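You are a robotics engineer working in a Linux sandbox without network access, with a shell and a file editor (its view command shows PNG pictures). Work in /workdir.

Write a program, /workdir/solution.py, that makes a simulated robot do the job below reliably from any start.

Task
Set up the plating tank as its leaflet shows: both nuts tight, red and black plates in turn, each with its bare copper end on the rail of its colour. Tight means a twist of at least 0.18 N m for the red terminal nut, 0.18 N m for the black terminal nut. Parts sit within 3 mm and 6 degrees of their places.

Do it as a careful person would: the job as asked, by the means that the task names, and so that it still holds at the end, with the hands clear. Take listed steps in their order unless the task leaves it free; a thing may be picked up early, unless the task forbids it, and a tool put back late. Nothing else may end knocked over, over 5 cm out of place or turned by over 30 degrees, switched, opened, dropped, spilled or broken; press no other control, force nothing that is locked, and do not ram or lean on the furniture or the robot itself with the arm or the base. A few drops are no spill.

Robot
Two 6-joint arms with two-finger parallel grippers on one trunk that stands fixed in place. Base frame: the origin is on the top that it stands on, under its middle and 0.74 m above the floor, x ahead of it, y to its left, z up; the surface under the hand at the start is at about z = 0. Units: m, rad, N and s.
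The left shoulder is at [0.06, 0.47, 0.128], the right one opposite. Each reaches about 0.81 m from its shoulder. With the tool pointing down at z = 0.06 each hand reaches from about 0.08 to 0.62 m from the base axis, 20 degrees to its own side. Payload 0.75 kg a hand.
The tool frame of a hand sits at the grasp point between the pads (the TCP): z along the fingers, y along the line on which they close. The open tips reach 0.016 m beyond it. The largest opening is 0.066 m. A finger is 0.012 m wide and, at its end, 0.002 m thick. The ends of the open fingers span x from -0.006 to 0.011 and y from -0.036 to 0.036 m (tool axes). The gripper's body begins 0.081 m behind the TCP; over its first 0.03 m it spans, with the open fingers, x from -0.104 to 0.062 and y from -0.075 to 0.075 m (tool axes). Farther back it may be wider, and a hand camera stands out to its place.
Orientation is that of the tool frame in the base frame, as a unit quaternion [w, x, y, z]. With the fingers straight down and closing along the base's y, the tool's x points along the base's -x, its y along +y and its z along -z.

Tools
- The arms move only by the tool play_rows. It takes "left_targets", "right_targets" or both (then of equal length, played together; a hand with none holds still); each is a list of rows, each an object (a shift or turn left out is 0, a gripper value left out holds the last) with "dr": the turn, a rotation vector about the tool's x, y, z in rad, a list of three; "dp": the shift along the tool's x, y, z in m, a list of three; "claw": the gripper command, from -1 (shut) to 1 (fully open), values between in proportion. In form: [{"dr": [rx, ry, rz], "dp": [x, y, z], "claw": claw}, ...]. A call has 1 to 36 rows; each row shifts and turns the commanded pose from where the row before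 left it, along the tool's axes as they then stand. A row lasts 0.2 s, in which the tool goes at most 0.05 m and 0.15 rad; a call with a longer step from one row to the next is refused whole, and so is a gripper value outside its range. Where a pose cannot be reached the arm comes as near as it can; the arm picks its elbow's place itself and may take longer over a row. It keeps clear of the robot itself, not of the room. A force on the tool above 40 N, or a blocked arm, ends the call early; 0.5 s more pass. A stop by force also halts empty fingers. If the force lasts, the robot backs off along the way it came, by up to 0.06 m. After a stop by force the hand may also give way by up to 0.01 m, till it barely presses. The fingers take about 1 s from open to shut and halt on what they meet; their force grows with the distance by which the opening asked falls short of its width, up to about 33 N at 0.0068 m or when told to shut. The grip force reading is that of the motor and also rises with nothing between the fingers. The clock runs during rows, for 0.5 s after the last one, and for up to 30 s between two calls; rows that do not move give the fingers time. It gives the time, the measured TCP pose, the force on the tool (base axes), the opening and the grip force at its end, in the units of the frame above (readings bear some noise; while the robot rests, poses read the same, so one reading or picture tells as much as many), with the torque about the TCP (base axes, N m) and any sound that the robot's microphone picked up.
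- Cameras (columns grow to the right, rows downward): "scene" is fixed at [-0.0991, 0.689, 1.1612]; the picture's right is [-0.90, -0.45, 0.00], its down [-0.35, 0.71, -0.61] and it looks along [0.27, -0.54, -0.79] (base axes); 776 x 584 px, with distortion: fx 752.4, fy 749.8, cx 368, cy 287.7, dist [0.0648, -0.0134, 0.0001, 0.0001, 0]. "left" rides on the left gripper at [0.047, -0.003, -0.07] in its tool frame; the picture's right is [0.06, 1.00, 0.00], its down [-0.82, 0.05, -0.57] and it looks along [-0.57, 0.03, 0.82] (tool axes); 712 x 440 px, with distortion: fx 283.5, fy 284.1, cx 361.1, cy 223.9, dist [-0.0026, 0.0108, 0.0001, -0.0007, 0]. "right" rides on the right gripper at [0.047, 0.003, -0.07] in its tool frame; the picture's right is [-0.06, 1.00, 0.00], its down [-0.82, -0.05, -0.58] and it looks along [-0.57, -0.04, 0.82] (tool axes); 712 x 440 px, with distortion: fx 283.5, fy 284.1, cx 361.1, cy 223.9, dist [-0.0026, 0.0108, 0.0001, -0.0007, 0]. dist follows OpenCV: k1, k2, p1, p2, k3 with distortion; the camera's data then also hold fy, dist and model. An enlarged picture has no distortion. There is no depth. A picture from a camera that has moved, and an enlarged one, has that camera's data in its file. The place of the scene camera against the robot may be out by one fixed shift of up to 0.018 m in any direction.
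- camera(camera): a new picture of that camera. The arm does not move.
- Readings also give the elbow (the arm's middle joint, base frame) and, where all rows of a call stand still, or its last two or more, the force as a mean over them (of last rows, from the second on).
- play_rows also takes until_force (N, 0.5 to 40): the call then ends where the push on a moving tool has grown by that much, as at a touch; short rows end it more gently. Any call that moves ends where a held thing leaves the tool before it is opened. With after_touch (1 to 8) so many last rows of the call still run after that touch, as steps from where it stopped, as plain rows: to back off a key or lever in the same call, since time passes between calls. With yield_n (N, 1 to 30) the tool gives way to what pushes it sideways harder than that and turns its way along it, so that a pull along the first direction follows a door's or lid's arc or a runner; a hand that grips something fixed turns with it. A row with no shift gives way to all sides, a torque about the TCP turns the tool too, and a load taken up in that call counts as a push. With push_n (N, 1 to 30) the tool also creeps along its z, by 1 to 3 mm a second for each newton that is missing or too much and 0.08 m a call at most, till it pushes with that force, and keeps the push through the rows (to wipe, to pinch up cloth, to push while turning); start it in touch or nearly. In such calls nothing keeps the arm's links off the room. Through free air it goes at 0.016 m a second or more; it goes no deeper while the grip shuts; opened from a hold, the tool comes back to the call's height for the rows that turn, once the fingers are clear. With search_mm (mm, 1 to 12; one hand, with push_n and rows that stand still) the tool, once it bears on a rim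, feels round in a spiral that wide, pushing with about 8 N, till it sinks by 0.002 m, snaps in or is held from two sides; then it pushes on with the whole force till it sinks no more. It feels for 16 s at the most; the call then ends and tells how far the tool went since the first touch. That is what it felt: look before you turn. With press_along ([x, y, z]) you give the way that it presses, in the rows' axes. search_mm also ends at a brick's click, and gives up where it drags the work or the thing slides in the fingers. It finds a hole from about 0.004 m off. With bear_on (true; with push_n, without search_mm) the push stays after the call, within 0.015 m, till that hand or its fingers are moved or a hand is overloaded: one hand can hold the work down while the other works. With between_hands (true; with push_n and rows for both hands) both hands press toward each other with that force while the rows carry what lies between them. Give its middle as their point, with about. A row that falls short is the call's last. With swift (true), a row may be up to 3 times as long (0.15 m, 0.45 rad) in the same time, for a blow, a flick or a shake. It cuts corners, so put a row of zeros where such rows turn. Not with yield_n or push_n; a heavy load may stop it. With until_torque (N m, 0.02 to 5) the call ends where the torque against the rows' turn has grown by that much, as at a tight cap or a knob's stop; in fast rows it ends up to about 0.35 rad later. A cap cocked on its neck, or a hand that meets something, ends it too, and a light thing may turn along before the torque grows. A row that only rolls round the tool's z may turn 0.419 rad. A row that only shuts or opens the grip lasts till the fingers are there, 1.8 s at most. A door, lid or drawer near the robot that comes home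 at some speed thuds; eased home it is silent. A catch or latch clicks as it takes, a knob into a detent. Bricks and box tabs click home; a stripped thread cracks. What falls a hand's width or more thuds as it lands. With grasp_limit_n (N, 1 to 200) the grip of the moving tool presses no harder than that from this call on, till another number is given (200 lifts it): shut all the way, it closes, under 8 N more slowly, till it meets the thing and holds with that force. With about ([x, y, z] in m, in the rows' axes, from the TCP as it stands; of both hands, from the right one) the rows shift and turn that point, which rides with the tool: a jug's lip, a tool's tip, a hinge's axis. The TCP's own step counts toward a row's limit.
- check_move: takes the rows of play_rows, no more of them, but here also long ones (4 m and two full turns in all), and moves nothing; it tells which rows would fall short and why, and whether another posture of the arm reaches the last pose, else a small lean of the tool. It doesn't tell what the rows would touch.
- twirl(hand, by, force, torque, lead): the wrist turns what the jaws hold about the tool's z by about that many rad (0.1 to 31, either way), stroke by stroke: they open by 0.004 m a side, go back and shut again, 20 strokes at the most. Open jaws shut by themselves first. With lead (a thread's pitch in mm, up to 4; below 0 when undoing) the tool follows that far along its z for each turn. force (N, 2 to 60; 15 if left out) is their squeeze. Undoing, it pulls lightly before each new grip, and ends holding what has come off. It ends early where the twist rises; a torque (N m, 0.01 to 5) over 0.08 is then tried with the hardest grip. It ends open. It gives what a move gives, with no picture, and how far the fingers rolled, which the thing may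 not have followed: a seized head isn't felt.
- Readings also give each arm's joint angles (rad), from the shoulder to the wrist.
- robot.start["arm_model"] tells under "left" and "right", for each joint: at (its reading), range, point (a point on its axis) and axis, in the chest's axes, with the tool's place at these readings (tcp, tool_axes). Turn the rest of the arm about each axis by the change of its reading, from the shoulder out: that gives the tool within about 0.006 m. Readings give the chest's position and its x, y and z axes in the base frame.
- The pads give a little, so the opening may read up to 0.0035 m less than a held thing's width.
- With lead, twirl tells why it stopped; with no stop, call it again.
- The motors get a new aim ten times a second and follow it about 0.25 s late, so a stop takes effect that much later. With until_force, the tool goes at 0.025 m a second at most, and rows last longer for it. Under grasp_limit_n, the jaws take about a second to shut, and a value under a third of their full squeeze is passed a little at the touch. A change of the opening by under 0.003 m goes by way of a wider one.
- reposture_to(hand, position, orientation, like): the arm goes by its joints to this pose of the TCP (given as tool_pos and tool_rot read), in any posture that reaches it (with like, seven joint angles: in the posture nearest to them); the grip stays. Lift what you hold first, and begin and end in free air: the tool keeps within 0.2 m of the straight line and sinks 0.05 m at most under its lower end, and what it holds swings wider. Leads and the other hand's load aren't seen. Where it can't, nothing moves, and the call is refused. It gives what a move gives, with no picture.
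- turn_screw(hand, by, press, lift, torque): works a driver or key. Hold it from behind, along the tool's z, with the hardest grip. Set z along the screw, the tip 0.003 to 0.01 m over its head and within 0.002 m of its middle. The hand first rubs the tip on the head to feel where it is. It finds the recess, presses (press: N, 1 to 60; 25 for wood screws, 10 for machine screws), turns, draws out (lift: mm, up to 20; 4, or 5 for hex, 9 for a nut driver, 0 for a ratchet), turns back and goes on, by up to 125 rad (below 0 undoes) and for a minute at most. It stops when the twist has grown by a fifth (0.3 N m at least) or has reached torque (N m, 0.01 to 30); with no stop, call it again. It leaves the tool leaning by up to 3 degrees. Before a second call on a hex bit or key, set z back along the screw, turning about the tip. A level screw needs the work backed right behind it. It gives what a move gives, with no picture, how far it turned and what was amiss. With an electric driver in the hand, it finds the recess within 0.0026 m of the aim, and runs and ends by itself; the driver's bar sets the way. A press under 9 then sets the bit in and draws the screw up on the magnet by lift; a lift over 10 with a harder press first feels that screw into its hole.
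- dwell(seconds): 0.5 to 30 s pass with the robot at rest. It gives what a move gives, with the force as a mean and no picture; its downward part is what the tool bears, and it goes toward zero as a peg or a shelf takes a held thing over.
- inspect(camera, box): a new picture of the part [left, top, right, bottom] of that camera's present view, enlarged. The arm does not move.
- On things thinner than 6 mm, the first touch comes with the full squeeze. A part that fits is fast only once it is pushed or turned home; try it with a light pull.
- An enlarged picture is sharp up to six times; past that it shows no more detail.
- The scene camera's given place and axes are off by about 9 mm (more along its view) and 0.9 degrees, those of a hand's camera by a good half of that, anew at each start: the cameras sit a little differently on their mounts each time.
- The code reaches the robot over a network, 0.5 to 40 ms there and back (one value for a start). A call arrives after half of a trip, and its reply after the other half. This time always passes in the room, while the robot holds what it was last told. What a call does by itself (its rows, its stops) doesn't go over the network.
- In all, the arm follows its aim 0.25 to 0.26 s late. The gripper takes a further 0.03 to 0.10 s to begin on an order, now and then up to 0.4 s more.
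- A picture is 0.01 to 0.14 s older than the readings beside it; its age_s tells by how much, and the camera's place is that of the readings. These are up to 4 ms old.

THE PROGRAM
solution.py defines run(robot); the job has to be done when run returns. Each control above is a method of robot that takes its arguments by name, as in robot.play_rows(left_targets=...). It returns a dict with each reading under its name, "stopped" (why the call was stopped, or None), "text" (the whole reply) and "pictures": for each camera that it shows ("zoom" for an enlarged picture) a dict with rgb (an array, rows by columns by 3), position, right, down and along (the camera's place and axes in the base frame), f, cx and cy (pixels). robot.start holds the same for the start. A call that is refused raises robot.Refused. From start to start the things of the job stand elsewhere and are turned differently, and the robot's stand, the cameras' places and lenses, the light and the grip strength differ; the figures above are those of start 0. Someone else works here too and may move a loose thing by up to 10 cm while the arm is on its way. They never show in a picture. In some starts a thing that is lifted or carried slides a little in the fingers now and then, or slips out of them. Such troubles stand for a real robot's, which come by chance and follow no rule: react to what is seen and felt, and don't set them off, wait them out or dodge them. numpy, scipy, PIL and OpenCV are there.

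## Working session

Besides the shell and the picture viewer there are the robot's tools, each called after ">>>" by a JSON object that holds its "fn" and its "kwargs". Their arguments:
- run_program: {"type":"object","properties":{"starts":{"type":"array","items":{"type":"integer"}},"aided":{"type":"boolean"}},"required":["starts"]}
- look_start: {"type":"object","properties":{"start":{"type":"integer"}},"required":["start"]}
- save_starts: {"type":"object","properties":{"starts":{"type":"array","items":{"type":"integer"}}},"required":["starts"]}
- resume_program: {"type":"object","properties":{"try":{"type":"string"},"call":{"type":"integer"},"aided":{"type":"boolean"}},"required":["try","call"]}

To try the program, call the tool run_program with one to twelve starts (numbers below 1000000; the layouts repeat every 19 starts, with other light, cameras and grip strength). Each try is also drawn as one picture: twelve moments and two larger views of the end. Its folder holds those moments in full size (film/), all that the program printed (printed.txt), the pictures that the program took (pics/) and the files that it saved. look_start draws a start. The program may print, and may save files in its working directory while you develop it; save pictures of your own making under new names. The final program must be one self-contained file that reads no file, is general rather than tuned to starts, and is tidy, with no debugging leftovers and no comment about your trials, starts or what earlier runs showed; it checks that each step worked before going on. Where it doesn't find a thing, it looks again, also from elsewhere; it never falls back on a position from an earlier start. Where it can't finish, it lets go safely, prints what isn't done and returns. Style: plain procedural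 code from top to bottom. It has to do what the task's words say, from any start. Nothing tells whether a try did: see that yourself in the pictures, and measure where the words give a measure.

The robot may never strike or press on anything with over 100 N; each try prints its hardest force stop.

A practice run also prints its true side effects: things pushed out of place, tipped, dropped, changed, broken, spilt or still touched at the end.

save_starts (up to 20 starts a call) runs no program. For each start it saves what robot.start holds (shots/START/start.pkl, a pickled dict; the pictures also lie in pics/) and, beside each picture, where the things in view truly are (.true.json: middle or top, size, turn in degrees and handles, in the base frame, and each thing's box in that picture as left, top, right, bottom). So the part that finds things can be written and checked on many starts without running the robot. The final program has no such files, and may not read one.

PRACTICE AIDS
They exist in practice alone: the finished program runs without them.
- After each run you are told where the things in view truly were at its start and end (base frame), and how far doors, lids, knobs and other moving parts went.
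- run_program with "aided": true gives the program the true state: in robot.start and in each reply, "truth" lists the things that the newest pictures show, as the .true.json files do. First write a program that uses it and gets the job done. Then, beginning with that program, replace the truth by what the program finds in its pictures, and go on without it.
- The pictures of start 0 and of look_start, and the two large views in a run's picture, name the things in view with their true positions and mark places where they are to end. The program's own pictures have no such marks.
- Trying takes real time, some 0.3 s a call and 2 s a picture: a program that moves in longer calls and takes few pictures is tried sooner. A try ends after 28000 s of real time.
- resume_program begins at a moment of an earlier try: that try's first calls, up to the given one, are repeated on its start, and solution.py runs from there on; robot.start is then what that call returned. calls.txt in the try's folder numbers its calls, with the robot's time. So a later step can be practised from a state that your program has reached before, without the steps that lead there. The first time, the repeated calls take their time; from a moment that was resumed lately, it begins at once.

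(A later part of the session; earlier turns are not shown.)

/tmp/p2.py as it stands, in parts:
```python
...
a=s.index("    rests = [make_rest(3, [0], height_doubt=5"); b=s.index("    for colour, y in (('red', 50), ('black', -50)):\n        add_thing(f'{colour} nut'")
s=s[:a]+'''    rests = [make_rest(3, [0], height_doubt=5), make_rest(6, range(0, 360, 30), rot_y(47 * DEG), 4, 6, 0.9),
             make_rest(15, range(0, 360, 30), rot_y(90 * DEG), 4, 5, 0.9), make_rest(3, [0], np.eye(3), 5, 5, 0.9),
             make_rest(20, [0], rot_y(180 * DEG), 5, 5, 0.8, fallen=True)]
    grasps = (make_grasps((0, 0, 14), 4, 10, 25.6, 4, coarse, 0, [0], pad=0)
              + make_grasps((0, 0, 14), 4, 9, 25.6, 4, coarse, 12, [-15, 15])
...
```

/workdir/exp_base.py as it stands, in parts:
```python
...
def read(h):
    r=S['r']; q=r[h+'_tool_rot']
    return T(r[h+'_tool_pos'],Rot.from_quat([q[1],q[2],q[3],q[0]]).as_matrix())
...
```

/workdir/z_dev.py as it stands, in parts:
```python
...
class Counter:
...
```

View /workdir/v/a.png

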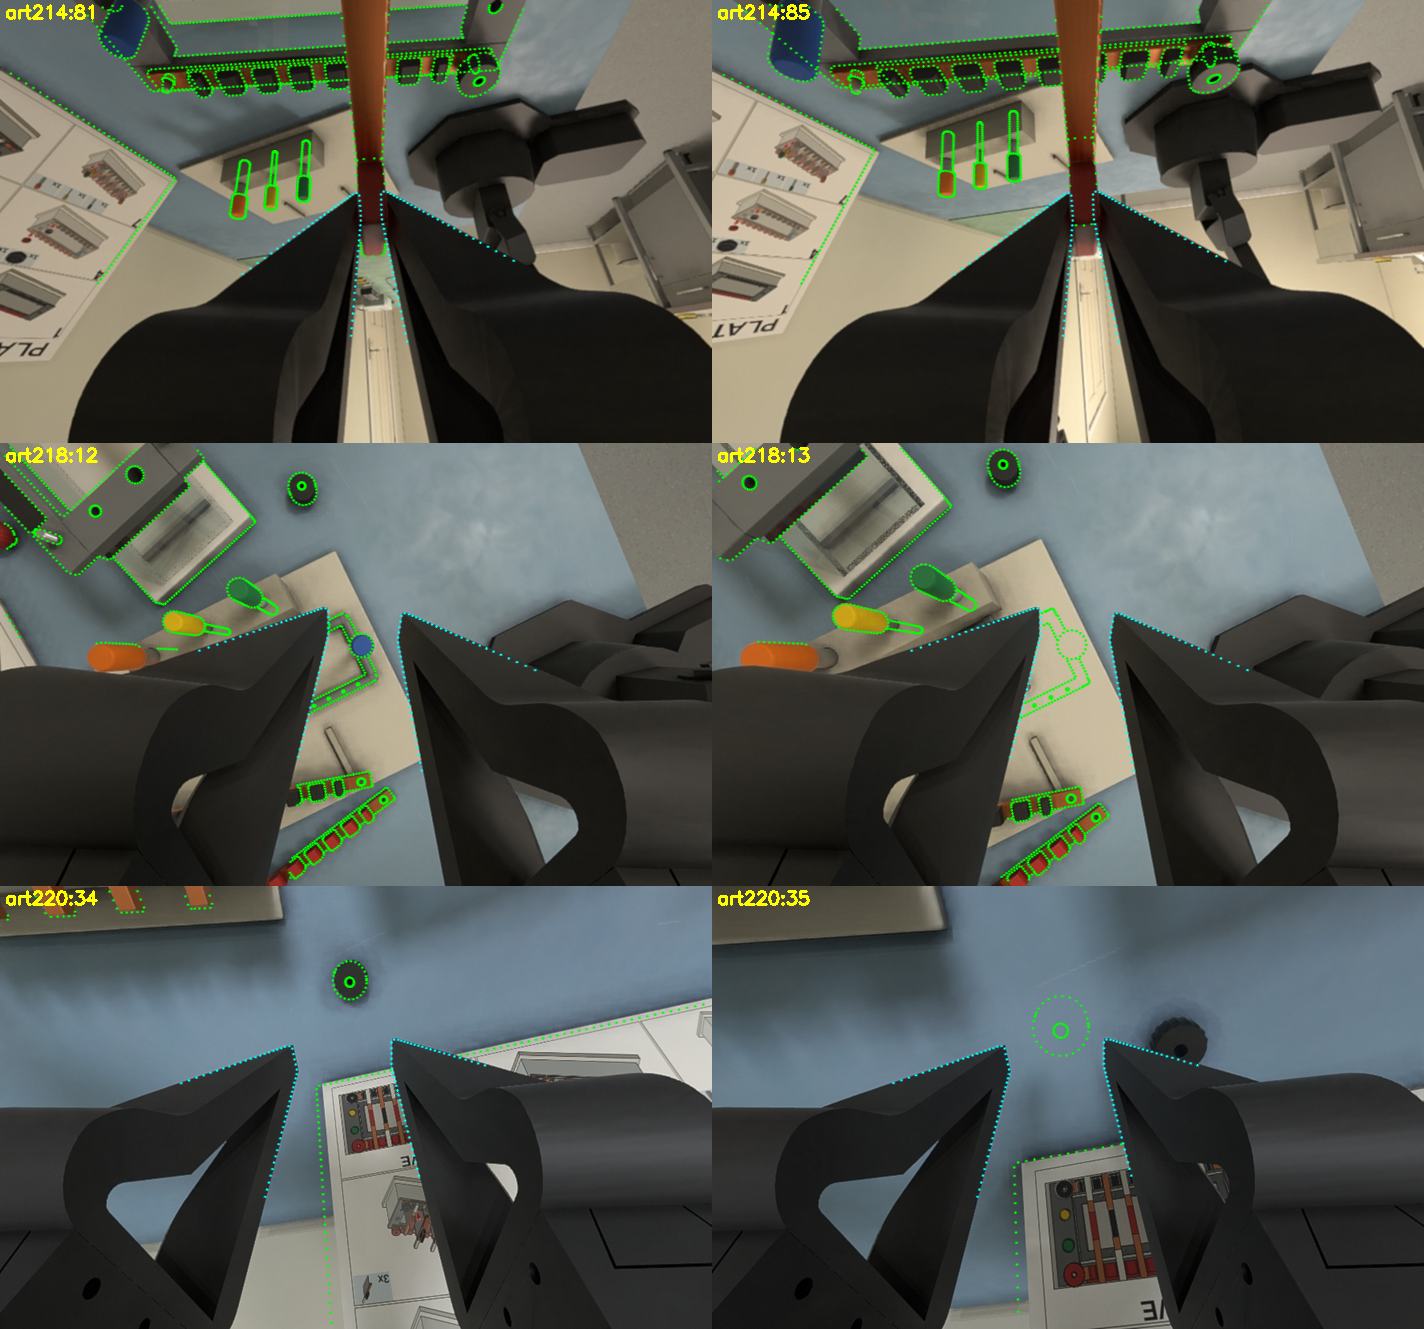

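```bash
cd /workdir && export OMP_NUM_THREADS=1 OPENBLAS_NUM_THREADS=1; cat > t54.py <<'EOF'
import glob,re,numpy as np,pickle
num=lambda s:[float(x) for x in re.findall(r'-?\d+\.?\d*(?:e-?\d+)?',s)]
ev=[]; allv=[]
for f in sorted(glob.glob('runs/0*/debug.txt')):
    if int(f[5:8]) not in (27,29,32,38): continue
    L=open(f).read().split('\n'); name=f[:-10]; prev=np.zeros(6)
    for i,l in enumerate(L):
        if l.startswith('view'): v=int(l.split()[1]); i0=i
        if l.startswith('plan'): plan=l
        if l.startswith(('gripped',)) or 'has slid' in l: prev=np.zeros(6)
        if l.startswith('slid') and 'plate' in plan:
            s=np.array(num(l)); d=s-prev; prev=s; lean,yaw=num(plan)[1:3]; allv.append((name,v,lean,yaw))
            if np.linalg.norm(d[:3])>2.5 or np.linalg.norm(d[3:])>60:
                nxt=[m for m in L[i:] if m.startswith(('left','TROUBLE')) and 'slid' not in m][:1]
                ev.append((name,v)); print(name[5:],v,lean,yaw,d.round(0),[num(m)[2] for m in L[i0:i] if m.startswith('sight')],nxt[0][:26] if nxt else '')
pickle.dump((ev,allv),open('/tmp/ev.pkl','wb'))
import collections; print(len(allv),sorted(collections.Counter((a[3]%180,a[2]) for a in allv).items()))
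EOF
python t54.py
```

```text
027_start154 164 -24.0 180.0 [  2.   0.   6. -16.  -1.   4.] [0.27, 0.68, 0.89] left red plate 1 0.94 [  1
027_start154 190 -16.0 180.0 [-0.  0.  4. -3. 32.  6.] [0.89] left red plate 3 0.87 [ 0.
027_start166 138 16.0 180.0 [-2.  0.  4.  1. 58. -4.] [0.75, 0.91] left red plate 2 3.39 [ 2.
027_start166 165 -16.0 90.0 [ 1. -0.  3. -3. -0.  4.] [0.7, 0.77, 0.77] left black plate 2 0.95 [-
029_start172 136 0.0 270.0 [ 0.  0.  6. -2. -1. -3.] [0.18, 0.88] left red plate 2 0.37 [-0.
029_start172 155 24.0 90.0 [-2.  0.  5. -5.  5.  4.] [0.68, 0.9] left black plate 3 -0.0 [-
029_start179 112 8.0 0.0 [ 0. -0.  4. 11. 51. -1.] [0.57, 0.87] left red plate 3 -0.84 [-0
029_start179 138 -8.0 270.0 [-1.  0.  4.  1. 98. -0.] [0.74, 0.95] left black plate 1 0.51 [ 
029_start179 147 -8.0 270.0 [  0.   0.   5.   1. -20.   0.] [0.52, 0.86] left black plate 3 0.27 [-
029_start180 172 32.0 90.0 [-4. -0.  6. -6. -0.  5.] [0.58, 0.95] left black plate 1 0.48 [-
029_start181 92 0.0 180.0 [ 0. -0.  3.  7. 42. -3.] [0.71, 0.89] left red plate 3 3.22 [1.3
029_start181 108 0.0 0.0 [ 1.  0.  4. -9.  9. -7.] [0.65, 0.82] left red plate 2 0.23 [ 0.
029_start182 181 -8.0 90.0 [ 1.  0.  6.  4. -2.  2.] [0.32, 0.86] left black plate 2 0.29 [-
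029_start183 106 -16.0 270.0 [ 1.  0.  3. -4.  4.  2.] [0.8, 0.86] left red plate 1 0.17 [-0.
029_start183 124 -8.0 90.0 [ 1.  0.  5.  2. -9.  4.] [0.54, 0.81] left black plate 2 -0.13 [
032_start191 147 16.0 180.0 [-1.  0.  6.  3. 53. -4.] [0.66, 0.98] left red plate 1 0.23 [-0.
032_start191 153 16.0 180.0 [-1.  0.  3.  7. -1. -4.] [0.69, 0.94] left red plate 1 0.23 [-0.
032_start191 161 0.0 270.0 [ 0. -0.  4. -5. -2. -2.] [0.66, 0.82] left red plate 3 -0.29 [-0
032_start194 91 16.0 0.0 [-3. -0.  6.  4.  1.  3.] [0.89] left red plate 1 0.61 [-0.
032_start194 99 -24.0 90.0 [ -1.   0.   3.   2. -12.   1.] [0.91] left red plate 3 0.16 [-0.
032_start194 135 0.0 0.0 [-2. -0.  3.  9.  0.  2.] [0.75, 0.82, 0.84] left black plate 2 -0.07 [
032_start195 83 -24.0 0.0 [  2.   0.   3.   1. -28.  -9.] [0.56, 0.82] left red plate 3 -2.09 [-0
032_start195 84 -24.0 0.0 [ 1. -0.  8. -3. 32. 10.] [0.5, 0.75, 0.84] left red plate 3 -2.09 [-0
032_start195 118 -24.0 0.0 [ -2.   0.   3.   0. -10. -10.] [0.74, 0.92] left red plate 3 57.4 [ -9
032_start195 129 -24.0 0.0 [ -1.  -0.   0.   4. 157.  -4.] [0.6, 0.82] left red plate 3 -0.54 [ 0
032_start195 130 -24.0 0.0 [ 2.  0.  3.  3. 14.  2.] [0.62, 0.93] left red plate 3 -0.54 [ 0
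032_start197 101 0.0 180.0 [-0.  0. -3.  1.  8.  5.] [0.75, 0.78, 0.75] left red plate 1 0.9 [ 1.2
032_start197 134 0.0 90.0 [-1.  0.  7. 14. 48.  4.] [0.38, 0.83] left black plate 2 0.27 [ 
032_start197 161 -8.0 90.0 [1. 0. 5. 3. 1. 3.] [0.16, 0.64, 0.63] left black plate 3 0.26 [-
032_start197 168 0.0 90.0 [-1.  0.  6.  1. 71.  1.] [0.38, 0.83] left black plate 1 -0.16 [
032_start197 172 0.0 90.0 [  1.   0.  -0.   3. -85.   1.] [0.71, 0.82] left black plate 1 -0.16 [
032_start199 118 16.0 270.0 [-1.  0.  3. -6. -4. 12.] [0.68, 0.69, 0.68] left red plate 3 0.21 [-0.
032_start200 105 0.0 0.0 [ 0.  0.  4. -8. 16. -3.] [0.65, 0.93] left red plate 4 0.27 [-0.
032_start200 140 0.0 90.0 [-2.  0.  5. 16. 72. 12.] [0.69, 0.88] left black plate 3 -0.15 [
032_start200 141 0.0 90.0 [  2.   0.  -1. -12. -69.  -8.] [0.78, 0.87] left black plate 3 -0.15 [
038_start214 81 -32.0 0.0 [  5.   0.   9.  12. 167.  -6.] [0.7, 0.74, 0.81] left red plate 4 52.12 [-2
038_start214 100 -32.0 0.0 [  2.   0.   2. -27. -30.   2.] [0.62, 0.77, 0.84] left red plate 4 12.26 [ 0
038_start214 130 16.0 270.0 [-1.  0.  4. -8. -7. 15.] [0.54, 0.77, 0.77] left red plate 2 0.12 [ 0.
038_start214 138 8.0 0.0 [-1. -0.  4.  4.  2.  3.] [0.88] left red plate 3 -0.73 [ 1
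038_start217 157 -8.0 90.0 [  0.   0.   5. -10. -30.  -1.] [0.56, 0.85] left black plate 2 0.42 [-
038_start224 88 -24.0 270.0 [ 2.  0.  6.  5. -1. 11.] [0.33, 0.9] left red plate 1 0.58 [-0.
038_start224 131 16.0 270.0 [-2. -0.  6. -5. -0.  8.] [0.51, 0.76, 0.76] left black plate 3 -0.07 [
1490 [((0.0, -32.0), 60), ((0.0, -24.0), 38), ((0.0, -16.0), 11), ((0.0, -8.0), 23), ((0.0, 0.0), 331), ((0.0, 8.0), 94), ((0.0, 16.0), 82), ((0.0, 24.0), 32), ((0.0, 40.0), 13), ((90.0, -48.0), 5), ((90.0, -40.0), 15), ((90.0, -24.0), 63), ((90.0, -16.0), 71), ((90.0, -8.0), 315), ((90.0, 0.0), 161), ((90.0, 8.0), 25), ((90.0, 16.0), 48), ((90.0, 24.0), 24), ((90.0, 32.0), 45), ((90.0, 40.0), 29), ((90.0, 56.0), 5)]
```

```bash
cd /workdir; ls; wc -l src/*; cat mk.sh; cat ed.py; cat src/e_find.py
```

```text
__pycache__
ba.py
dev.py
e1.py
e2.py
e3.py
e4.py
e5.py
e6.py
ed.py
exp_base.py
exp_kin.py
fin.py
final.py
final_v1.py
keep208
kin0.py
kin_test.py
lg.sh
mk.sh
mod0.py
mont.py
off.py
pics
plot.py
pm.py
runs
shots
solution.py
src
src_ctx10
src_ctx11
src_ctx12
src_ctx3
src_ctx5
src_ctx6
src_ctx7
src_ctx8
src_ctx9
start0
survey
sv.py
t1.py
t10.py
t11.py
t12.py
t13.py
t14.py
t15.py
t16.py
t17.py
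t18.py
t19.py
t2.py
t20.py
t21.py
t22.py
t23.py
t24.py
t25.py
t26.py
t27.py
t28.py
t29.py
t3.py
t30.py
t31.py
t32.py
t33.py
t34.py
t35.py
t36.py
t37.py
t38.py
t39.py
t4.py
t40.py
t41.py
t42.py
t43.py
t44.py
t45.py
t46.py
t47.py
t48.py
t49.py
t5.py
t50.py
t51.py
t52.py
t53.py
t54.py
t6.py
t7.py
t8.py
t9.py
v
vis0.py
z_dev.py
z_drop.py
z_e10.py
z_e11.py
z_e12.py
z_e13.py
z_e14.py
z_e15.py
z_e16.py
z_e17.py
z_e18.py
z_e19.py
z_e7.py
z_e8.py
z_e9.py
z_res.py
   95 src/a_head.py
  167 src/b_shapes.py
   57 src/c_kin.py
  268 src/d_vision.py
  207 src/e_find.py
  165 src/g_setup.py
  243 src/h_move.py
   73 src/i_look.py
  172 src/j_plan.py
  213 src/k_steps.py
  100 src/l_nuts.py
  149 src/m_job.py
 1909 total
#!/bin/bash
cd /workdir; cat src/[a-y]_*.py z_dev.py "$@" > solution.py; python -m py_compile solution.py
def sub(f,a,b,n=1):
    f=f if '.' in f else __import__('glob').glob(f'/workdir/src/{f}_*.py')[0]
    s=open(f).read(); assert a in s,(f,a); open(f,'w').write(s.replace(a,b) if n==0 else s.replace(a,b,n))
def redef(f,name,text):
    """replace a top-level def"""
    import re
    f=f if '.' in f else __import__('glob').glob(f'/workdir/src/{f}_*.py')[0]
    s=open(f).read(); m=re.search(r'^def %s\(.*?(?=^\S|\Z)'%name,s,re.S|re.M)
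    m=re.compile(r'^def %s\([^\n]*\n(?:(?:[ \t][^\n]*)?\n)*'%name,re.M).search(s); assert m,name
    open(f,'w').write(s[:m.start()]+(text.strip('\n')+'\n\n\n' if text.strip() else '')+s[m.end():])
# ---------------------------------------------------------------- finding things

# The plates' rack and the probes' holder (mm): how far they go on past the last part, half their width, their height.
STANDS = {'plate': (22, 52, 80), 'probe': (24, 18, 45)}
CELL = 5 * MM
CELLS = np.stack(np.meshgrid(np.arange(0, 0.66, CELL), np.arange(-0.6, 0.6, CELL), 0.0, indexing='ij'), -1)[:, :, 0]


def climb(view, shape, start, covariance, rounds=(1, 0.6, 0.3, 0.15), count=150):
    """Shifts and turns a pose at random, within a covariance, toward a better mark score."""
    root, best, top = np.linalg.cholesky(covariance), start, 0
    for scale in rounds:
        steps = world.random.standard_normal((count, 6)) @ root.T * scale
        steps[0] = 0
        turn = np.cross(np.eye(3), steps[:, None, 3:])
        rotations = best[:3, :3] @ (np.eye(3) + turn + turn @ turn / 2)
        scores = mark_scores(view, shape.marks, rotations, apply(best, steps[:, :3]))
        best, top = best @ twist(steps[scores.argmax()]), scores.max()
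    return best, top


def measure(view, thing, tries=0):
    """Fits a thing near where it is expected; tries adds wider searches within its uncertainty."""
    shape = view.fingers if thing is None else thing.model
    expected, jacobian, covariance = expect(view, thing)
    others = [] if thing is None else scenery(view, thing)
    best = fit_shape(view, shape, expected, expected, covariance, others)
    shown = best.shown
    for count in range(tries):
        if best.quality > 0.9:
            break
        if shape.marks and count % 2:
            start, reaches = climb(view, shape, expected, covariance, count=400)[0], (14, 9, 5, 3, 3)
        else:
            start = expected @ twist(np.linalg.cholesky(covariance) @ world.random.standard_normal(6) * (count > 0))
            reaches = (25, 18, 12, 8, 5, 3, 3) if thing else (60, 40, 25, 14, 9, 5, 3)
        fit = fit_shape(view, shape, start, expected, covariance, others, reaches)
        if merit(fit) > 1.03 * merit(best):
            best = fit
    best.jacobian, best.covariance, best.shown = jacobian, covariance, shown
    return best


def merit(fit):
    return fit.quality * fit.support * (fit.surprise < 30)


def credible(fit, thing):
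    return fit.quality > thing.least_quality and fit.seen > thing.least_seen and fit.surprise < 30


def own_colour(view, thing, placed):
    """How well a picture shows a thing's chief colour where a pose in the camera's frame puts it; 0.4 out of view."""
    return mark_scores(view, thing.shape.marks[:1], placed[:3, :3], placed[:3, 3])


def misled(view, thing, fit):
    """Whether a poor fit has caught on the wrong edges: the thing's colour is missing, or it lies farther along."""
    if not thing.grasps or thing.hand or fit.quality > 0.8 or (thing.seated and thing.kind == 'probe'):
        return False
    shifts = np.arange(-100, 101, 4) * MM
    scores = mark_scores(view, thing.shape.marks, fit.placed[:3, :3], apply(fit.placed, shifts[:, None] * [1, 0, 0]))
    gain = scores.max() / scores[abs(shifts) < 5 * MM].max()
    return (own_colour(view, thing, fit.placed) < 0.2
            or (thing.kind in ('sparger', 'rail') and gain > 1.8 + 1.2 * thing.seated + 0.3 * thing.failures))


def track(view, thing, tries=0):
    """Updates a thing from a picture if it shows there as expected."""
    fit = measure(view, thing, tries)
    DEBUG_IF(fit.seen) and DEBUG("track", thing.name, view.arm.name, fit.quality, fit.seen, fit.surprise, (fit.delta*1000).round(), (np.sqrt(np.diag(fit.covariance))*1000).round())
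    found = credible(fit, thing) and not misled(view, thing, fit)
    if found:
        absorb(fit, fit.jacobian, fit.covariance)
    return found


def calibrate_eye(views):
    """Finds the camera's place on the hand from the fingers, which stay dark while the background changes."""
    view = changed(views[0], image=np.max([view.image for view in views], axis=0))
    fit = measure(view, None, tries=25)
    if fit.quality < 0.75:
        raise Trouble(f'the {view.arm.name} camera does not show its fingers')
    absorb(fit, fit.jacobian, fit.covariance)


def guesses(view, thing, rest):
    """Poses (score, base frame) in a rest at which the thing's marks match a picture."""
    shape, camera = thing.shape, camera_pose(view)
    colour, anchor = shape.marks[0][0], rest.rotation @ shape.marks[0][1][0]
    height = rest.level + rest.height + anchor[2]
    step = max(2, round(thing.grain * view.f / (camera[2, 3] - height)))
    uv = np.argwhere(colour_map(view, colour)[::step, ::step] > 0.35)[:, ::-1] * step
    rays = np.c_[(uv - view.centre) / view.f, np.ones(len(uv))]
    sight = rays @ camera[:3, :3].T
    depth = (height - camera[2, 3]) / np.minimum(sight[:, 2], -1e-6)
    spots = camera[:3, 3] + sight * depth[:, None]
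    keep = (spots[:, 0] > -0.02) & (spots[:, 0] < 0.72) & (abs(spots[:, 1]) < 0.8) & (depth > 0)
    if rest.level:
        keep &= (abs(apply(inv(world.tank.pose), spots)[:, :2]) < [0.135, 0.07]).all(1)
    stands = [(stand, inv(camera) @ there) for kind, stand, there in world.stands if kind != thing.kind]
    for other, there in scenery(view, thing) + stands:
        other_depth, hit = first_hits(other, there, rays)
        keep &= (hit < 0) | (other_depth > depth + (3 if rest.level else 12) * MM)
    spots = world.random.permutation(spots[keep])[:4000]
    if not len(spots):
        return []
    turns = np.array([rot_z(yaw * DEG) for yaw in rest.yaws])
    to_camera = inv(camera)
    rotations = to_camera[:3, :3] @ turns @ rest.rotation
    scores = np.vstack([mark_scores(view, shape.marks, rotations, apply(to_camera, part[:, None] - turns @ anchor))
                        for part in np.array_split(spots, 1 + len(spots) * len(turns) // 20000)])
    found = []
    while len(found) < 8 and scores.max() > 0.06:
        spot, yaw = np.unravel_index(scores.argmax(), scores.shape)
        found.append((scores.max(), pose(spots[spot] - turns[yaw] @ anchor, turns[yaw] @ rest.rotation)))
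        alike = turns[:, :, 0] @ turns[yaw, :, 0] > np.cos(25 * DEG)
        scores[np.ix_(norm(spots - spots[spot], axis=1) < 12 * MM, alike)] = 0
    return found


def upright_doubt(matrix, shift_mm, turn_deg):
    """The covariance of a pose from its standard deviations along and about the axes of its parent frame."""
    to_thing = adjoint(pose(rotation=matrix[:3, :3].T))
    return to_thing @ spread(shift_mm, turn_deg) @ to_thing.T


def rest_covariance(rest):
    turns = np.r_[np.ones(2) * rest.tilt_doubt, 8]
    return upright_doubt(pose(rotation=rest.rotation), [15, 15, rest.height_doubt], turns)


def detect(views, thing, rests):
    """Searches pictures for a thing in any of these rests and starts its estimate at the best match."""
    thing.pose, thing.hand, thing.seated, candidates, best = None, None, False, [], None
    for view in views:
        to_camera = inv(camera_pose(view))
        for rest in rests:
            for score, matrix in guesses(view, thing, rest):
                doubt = spread(2, 1) + rest_covariance(rest) / 4
                start, score = climb(view, thing.shape, to_camera @ matrix, doubt)
                candidates.append((score, view, rest, matrix, start))
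    candidates.sort(key=lambda candidate: -candidate[0])
    for score, view, rest, matrix, start in candidates[:60 if len(rests) > 2 else 20]:
        if best and best[0] > 0.9 * score ** 0.3:
            break
        set_pose(thing, matrix, rest_covariance(rest))
        expected, jacobian, covariance = expect(view, thing)
        fit = fit_shape(view, thing.model, start, expected, covariance, scenery(view, thing))
        worth = fit.snug * rest.odds * score ** 0.3 * min(1, fit.seen / thing.least_seen / 2)
        DEBUG('cand', thing.name, score, tilt_of(matrix)/DEG, fit.snug, fit.quality, fit.seen, getattr(fit,'surprise',0), matrix[:3, 3])
        spot = (camera_pose(view) @ fit.placed)[:3, 3]
        taken = any(other is not thing and other.kind == thing.kind and norm(world_pose(other)[:3, 3] - spot) < 10 * MM
                    for other in known_things())
        if credible(fit, thing) and not taken and worth > (best[0] if best else 0.25):
            best = worth, view, rest, matrix, fit, jacobian, covariance
    thing.pose = None
    if best is None:
        return False
    worth, view, rest, matrix, fit, jacobian, covariance = best
    set_pose(thing, matrix, rest_covariance(rest))
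    absorb(fit, jacobian, covariance)
    DEBUG('found', thing.name, worth, fit.quality, fit.seen)
    for other in views:
        if other is not view and thing.kind != 'leaflet':
            track(other, thing, tries=8 if thing is world.tank else 2)
    return True


def note_stands(kind):
    """Puts a box where the upright things of a kind stand in a row: the plates' rack or the probes' holder."""
    spots = np.array([thing.pose[:3, 3] for thing in world.things if thing.kind == kind and thing.pose is not None
                      and not thing.seated and thing.hand is None and tilt_of(thing.pose) < 15 * DEG])
    if len(spots) == sum(thing.kind == kind for thing in world.things):
        half_length, half_width, height = STANDS[kind]
        middle = spots.mean(0) * [1, 1, 0]
        along = np.linalg.svd((spots - middle)[:, :2])[2][0]
        reach = (spots - middle)[:, :2] @ along / MM
        shape = make_shape([('white', box(reach.min() - half_length, reach.max() + half_length, -half_width, half_width,
                                          0, height))])
        world.stands = [stand for stand in world.stands if stand[0] != kind]
        world.stands.append((kind, shape, pose(middle, rot_z(np.arctan2(along[1], along[0])))))


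def find_things(views):
    """Searches pictures for all things whose places are not known; one that was lifted may lie on or in the tank."""
    for thing in world.things:
        rests = [rest for rest in thing.rests if not rest.fallen or thing.failures or thing.origin is not None]
        if thing.origin is not None:
            rests += [changed(rest, level=level, odds=0.9 * rest.odds) for rest in rests for level in (RIM, TANK_FLOOR)]
        if thing.pose is None and detect(views, thing, rests) and thing.kind in STANDS:
            note_stands(thing.kind)


def map_table(views):
    """Marks the cells of the table that have its own colour in at least one picture."""
    world.bare = np.zeros(CELLS.shape[:2], bool)
    for arm in world.arms:
        tints = []
        for view in (view for view in views if view.arm is arm):
            uv = pixels(view, apply(inv(camera_pose(view)), CELLS)).astype('f4')
            level = np.log(cv2.remap(cv2.blur(view.image, (3, 3)), uv, None, cv2.INTER_LINEAR) + 8)
            shown = cv2.remap(colour_map(view, COLOUR['white']) + 1, uv, None, cv2.INTER_NEAREST) > 0.5
            tints.append(np.where(shown, level[..., 0] - level[..., 2], np.nan))
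        world.bare |= (abs(np.array(tints) - np.nanpercentile(tints, 30)) < 0.09).any(0)
```

```bash
cd /workdir; cat src/i_look.py src/l_nuts.py
```

```text
# ---------------------------------------------------------------- looking about

# Where the left camera goes to see the table: x, y, z, yaw and lean (degrees). The right one mirrors it.
SURVEY = [(0.28, 0.03, 0.42, -90, 22), (0.29, 0.2, 0.43, -90, 17), (0.31, 0.37, 0.44, -90, 17),
          (0.33, 0.53, 0.44, 90, 17)]
AHEAD = 0.2, 0.2, 0.42, -20, 48


def view_from(arm, spot, shake=0, crop=NEAR_BOX):
    """A picture from a spot, changed by as much of the shake as the arm reaches."""
    for share in (1, 0.5, 0):
        x, y, z, yaw, lean = np.add(spot, share * shake)
        rotation = pointing(yaw * arm.side * DEG, lean * DEG)
        tool = pose([x, y * arm.side, z] - rotation @ arm.eye[:3, 3], rotation)
        if joints(arm, tool, 0.1) is not None:
            break
    travel(arm, joints_for(arm, tool))
    return take_view(arm, crop)


def view_of(arm, point, distance, crop=NEAR_BOX):
    """A picture of a point from a distance, from one of the sides that the arm reaches easily."""
    choices = []
    for yaw in range(0, 360, 20):
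        for lean in (10, 20, 30, 40):
            rotation = pointing(yaw * DEG, lean * DEG)
            sight = rotation @ rot_y(-14 * DEG)[:, 2]
            q = joints(arm, pose(point - distance * sight - rotation @ arm.eye[:3, 3], rotation), 0.1)
            if q is not None and q[2] > 0.6:
                choices.append((abs(lean - 15) / 15 + abs(q - arm.q).max() / 3 + world.random.random(), q))
    for _, q in sorted(choices, key=lambda choice: choice[0]):
        if room_along(arm, [lifted(arm, q)]) > 0.02:
            travel(arm, lifted(arm, q))
            return take_view(arm, crop)
    raise Trouble(f'the {arm.name} camera cannot be brought over a place')


def confirm(views, thing):
    """Refines a thing's place from pictures, or drops it if none of them shows the thing there."""
    loosen(thing, spread(1, 0.5))
    coloured = thing is world.tank or any(own_colour(view, thing, expect(view, thing)[0]) > 0.5 for view in views)
    if not coloured or not sum(track(view, thing, tries=2) for view in views):
        thing.pose = None


def survey():
    """Looks the whole table over, drops the places that no longer hold and searches for what is missing."""
    views, shake = [], world.random.uniform(-1, 1, 5) * [0.02, 0.04, 0.01, 30, 6] * (world.bare is not None)
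    for arm in world.arms:
        if not arm.held:
            grip(arm, WIDE_OPEN)
        views += [view_from(arm, spot, shake) for spot in SURVEY]
        if world.bare is None:
            calibrate_eye(views[-len(SURVEY):])
        if world.leaflet.pose is None and arm.side > 0:
            views.append(view_from(arm, AHEAD, crop=WIDE_BOX))
    if world.tank.pose is not None:
        confirm(views, world.tank)
    if world.tank.pose is None and not detect(views, world.tank, world.tank.rests):
        raise Trouble('the tank is not to be seen')
    for arm in world.arms[::-1]:
        views.append(view_of(arm, world.tank.pose[:3, 3], 0.33))
        track(views[-1], world.tank, tries=8)
    for thing in world.things:
        if thing.grasps and not thing.done and not thing.hand:
            if thing.pose is None and thing.arrived:
                set_pose(thing, thing.place, spread(2, 2), seated=True)
            if thing.pose is not None:
                confirm(views, thing)
    find_things(views)
    map_table(views)


# ---------------------------------------------------------------- tightening

THREAD = 6 * MM
PITCH = 1 * MM
NOTCH = 4 * DEG
TIGHT = 0.18


def nut_height(nut):
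    """How far a nut on its stud is over the start of the thread."""
    return np.clip((inv(world.tank.pose @ nut.place) @ world_pose(nut))[2, 3], -THREAD, 0)


def on_stud(thing):
    if thing.kind != 'nut' or thing.hand:
        return False
    off = inv(world.tank.pose @ thing.place) @ world_pose(thing)
    return norm(off[:2, 3]) < 7 * MM and abs(off[2, 3]) < 12 * MM and tilt_of(off) < 20 * DEG


def centre_on_stud(nut, height, turn=np.eye(4)):
    set_pose(nut, raised(nut.place, height) @ turn, spread([0.3, 0.3, 0.7], 0.5), seated=True)


def longest_stroke(nut, arm, grasp, height):
    """The longest clockwise stroke that there is room for, at a height over the nut's place: its turns and joints."""
    there = raised(world.tank.pose @ nut.place, height)
    points, body, strokes = around(obstacles(nut), there), hand_solids(grasp.opening)[4:], [[]]
    for angle in np.arange(0, -4 * np.pi, -NOTCH):
        turn = pose(rotation=rot_z(angle))
        tool = there @ turn @ grasp.tool
        q = joints(arm, tool, 0.15)
        free = q is not None and q[2] > (0.75 if grasp.lean else 0.5) and gaps(body, tool, points).min() > 12 * MM
        if not free or (strokes[-1] and abs(q - strokes[-1][-1][1]).max() > 0.3):
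            strokes.append([])
        if free:
            strokes[-1].append((turn, q))
    return max(strokes, key=len)


def sweep(nut, arm, grasp, height):
    """The first turn and the joints of the next stroke."""
    stroke = longest_stroke(nut, arm, grasp, height)
    if len(stroke) < 8:
        raise Trouble(f'there is no room to turn the {nut.name}')
    return stroke[0][0], np.array([q for _, q in stroke])


def follow_stroke(arm, path):
    """Follows a stroke; one that only rolls the hand needs no steps between its ends."""
    follow(arm, path[1:] if np.ptp(path[:, 4]) > 0.01 else [np.r_[path[0, :5], path[-1, 5]]], 0, path[0])


def turn_nut(nut, arm, grasp, path, careful):
    """One stroke with the gripped nut, in short steps once it resists; tells the steps made and the twists felt."""
    path, at, twists = path + arm.q - path[0], 0, []
    while at < len(path) - 1 and len(twists) < 7 and max(twists, default=0) < TIGHT + 0.12:
        if not twists:
            anchor = tool_pose(arm) @ inv(grasp.tool)
        part = path[at:at + (2 if careful else 11)]
        follow_stroke(arm, part)
        at += len(part) - 1
        felt = arm.twist - np.median(nut.idle or [arm.twist])
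        drift = norm((tool_pose(arm) @ inv(grasp.tool) - anchor)[:2, 3])
        careful = careful or felt > 0.08 or drift > 5 * MM
        (twists if careful else nut.idle).append(felt if careful else arm.twist)
        DEBUG('turn', at, arm.twist * 1000, felt * 1000, drift * 1000, arm.opening * 1000, (inv(world.tank.pose) @ tool_pose(arm))[:3, 3] * 1000)
        if careful and (drift > 1.8 * MM or twists[-1] < max(twists) - 0.1):
            break
    return at, twists


def tighten(nut, arm, grasp):
    """Turns a nut, gripped on its stud, down stroke by stroke till the wrist feels it tight."""
    limit, peaks, careful = nut.turned + 70, [], bool(nut.idle)
    turn, path = sweep(nut, arm, grasp, 0)
    while nut.turned < limit and len(peaks) < 8:
        at, twists = turn_nut(nut, arm, grasp, path, careful)
        nut.turned, careful = nut.turned + max(at * NOTCH, 0.5), max(twists, default=0) > 0.08
        if max(twists, default=0) > 0.125:
            peaks.append(np.mean(sorted(twists)[-2:]))
        grip(arm, grasp.opening)
        follow(arm, [path[at]])
        follow_stroke(arm, path[at::-1])
        centre_on_stud(nut, max(nut_height(nut) - at * NOTCH * PITCH / (2 * np.pi), -THREAD), turn)
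        view = take_view(arm)
        sight_still(view, world.tank)
        sight_thing(view, nut, [spread(0.2, 0.2)], 0.45)
        height = nut_height(nut)
        DEBUG('stroke', nut.name, nut.turned, height * 1000, nut.pose[:3, 3] * 1000, np.array(peaks) * 1000)
        if sum(peak > TIGHT + 0.04 for peak in peaks) > 1 or (len(peaks) > 5 and max(peaks) > TIGHT + 0.01):
            if max(-height, nut.turned * PITCH / (2 * np.pi)) < 0.7 * THREAD:
                raise Trouble(f'the {nut.name} binds before it is down')
            return
        turn, path = sweep(nut, arm, grasp, height)
        settle(arm, tool_pose(arm, path[0]))
        shut(nut, arm, grasp)
    raise Trouble(f'the {nut.name} does not come tight')
```

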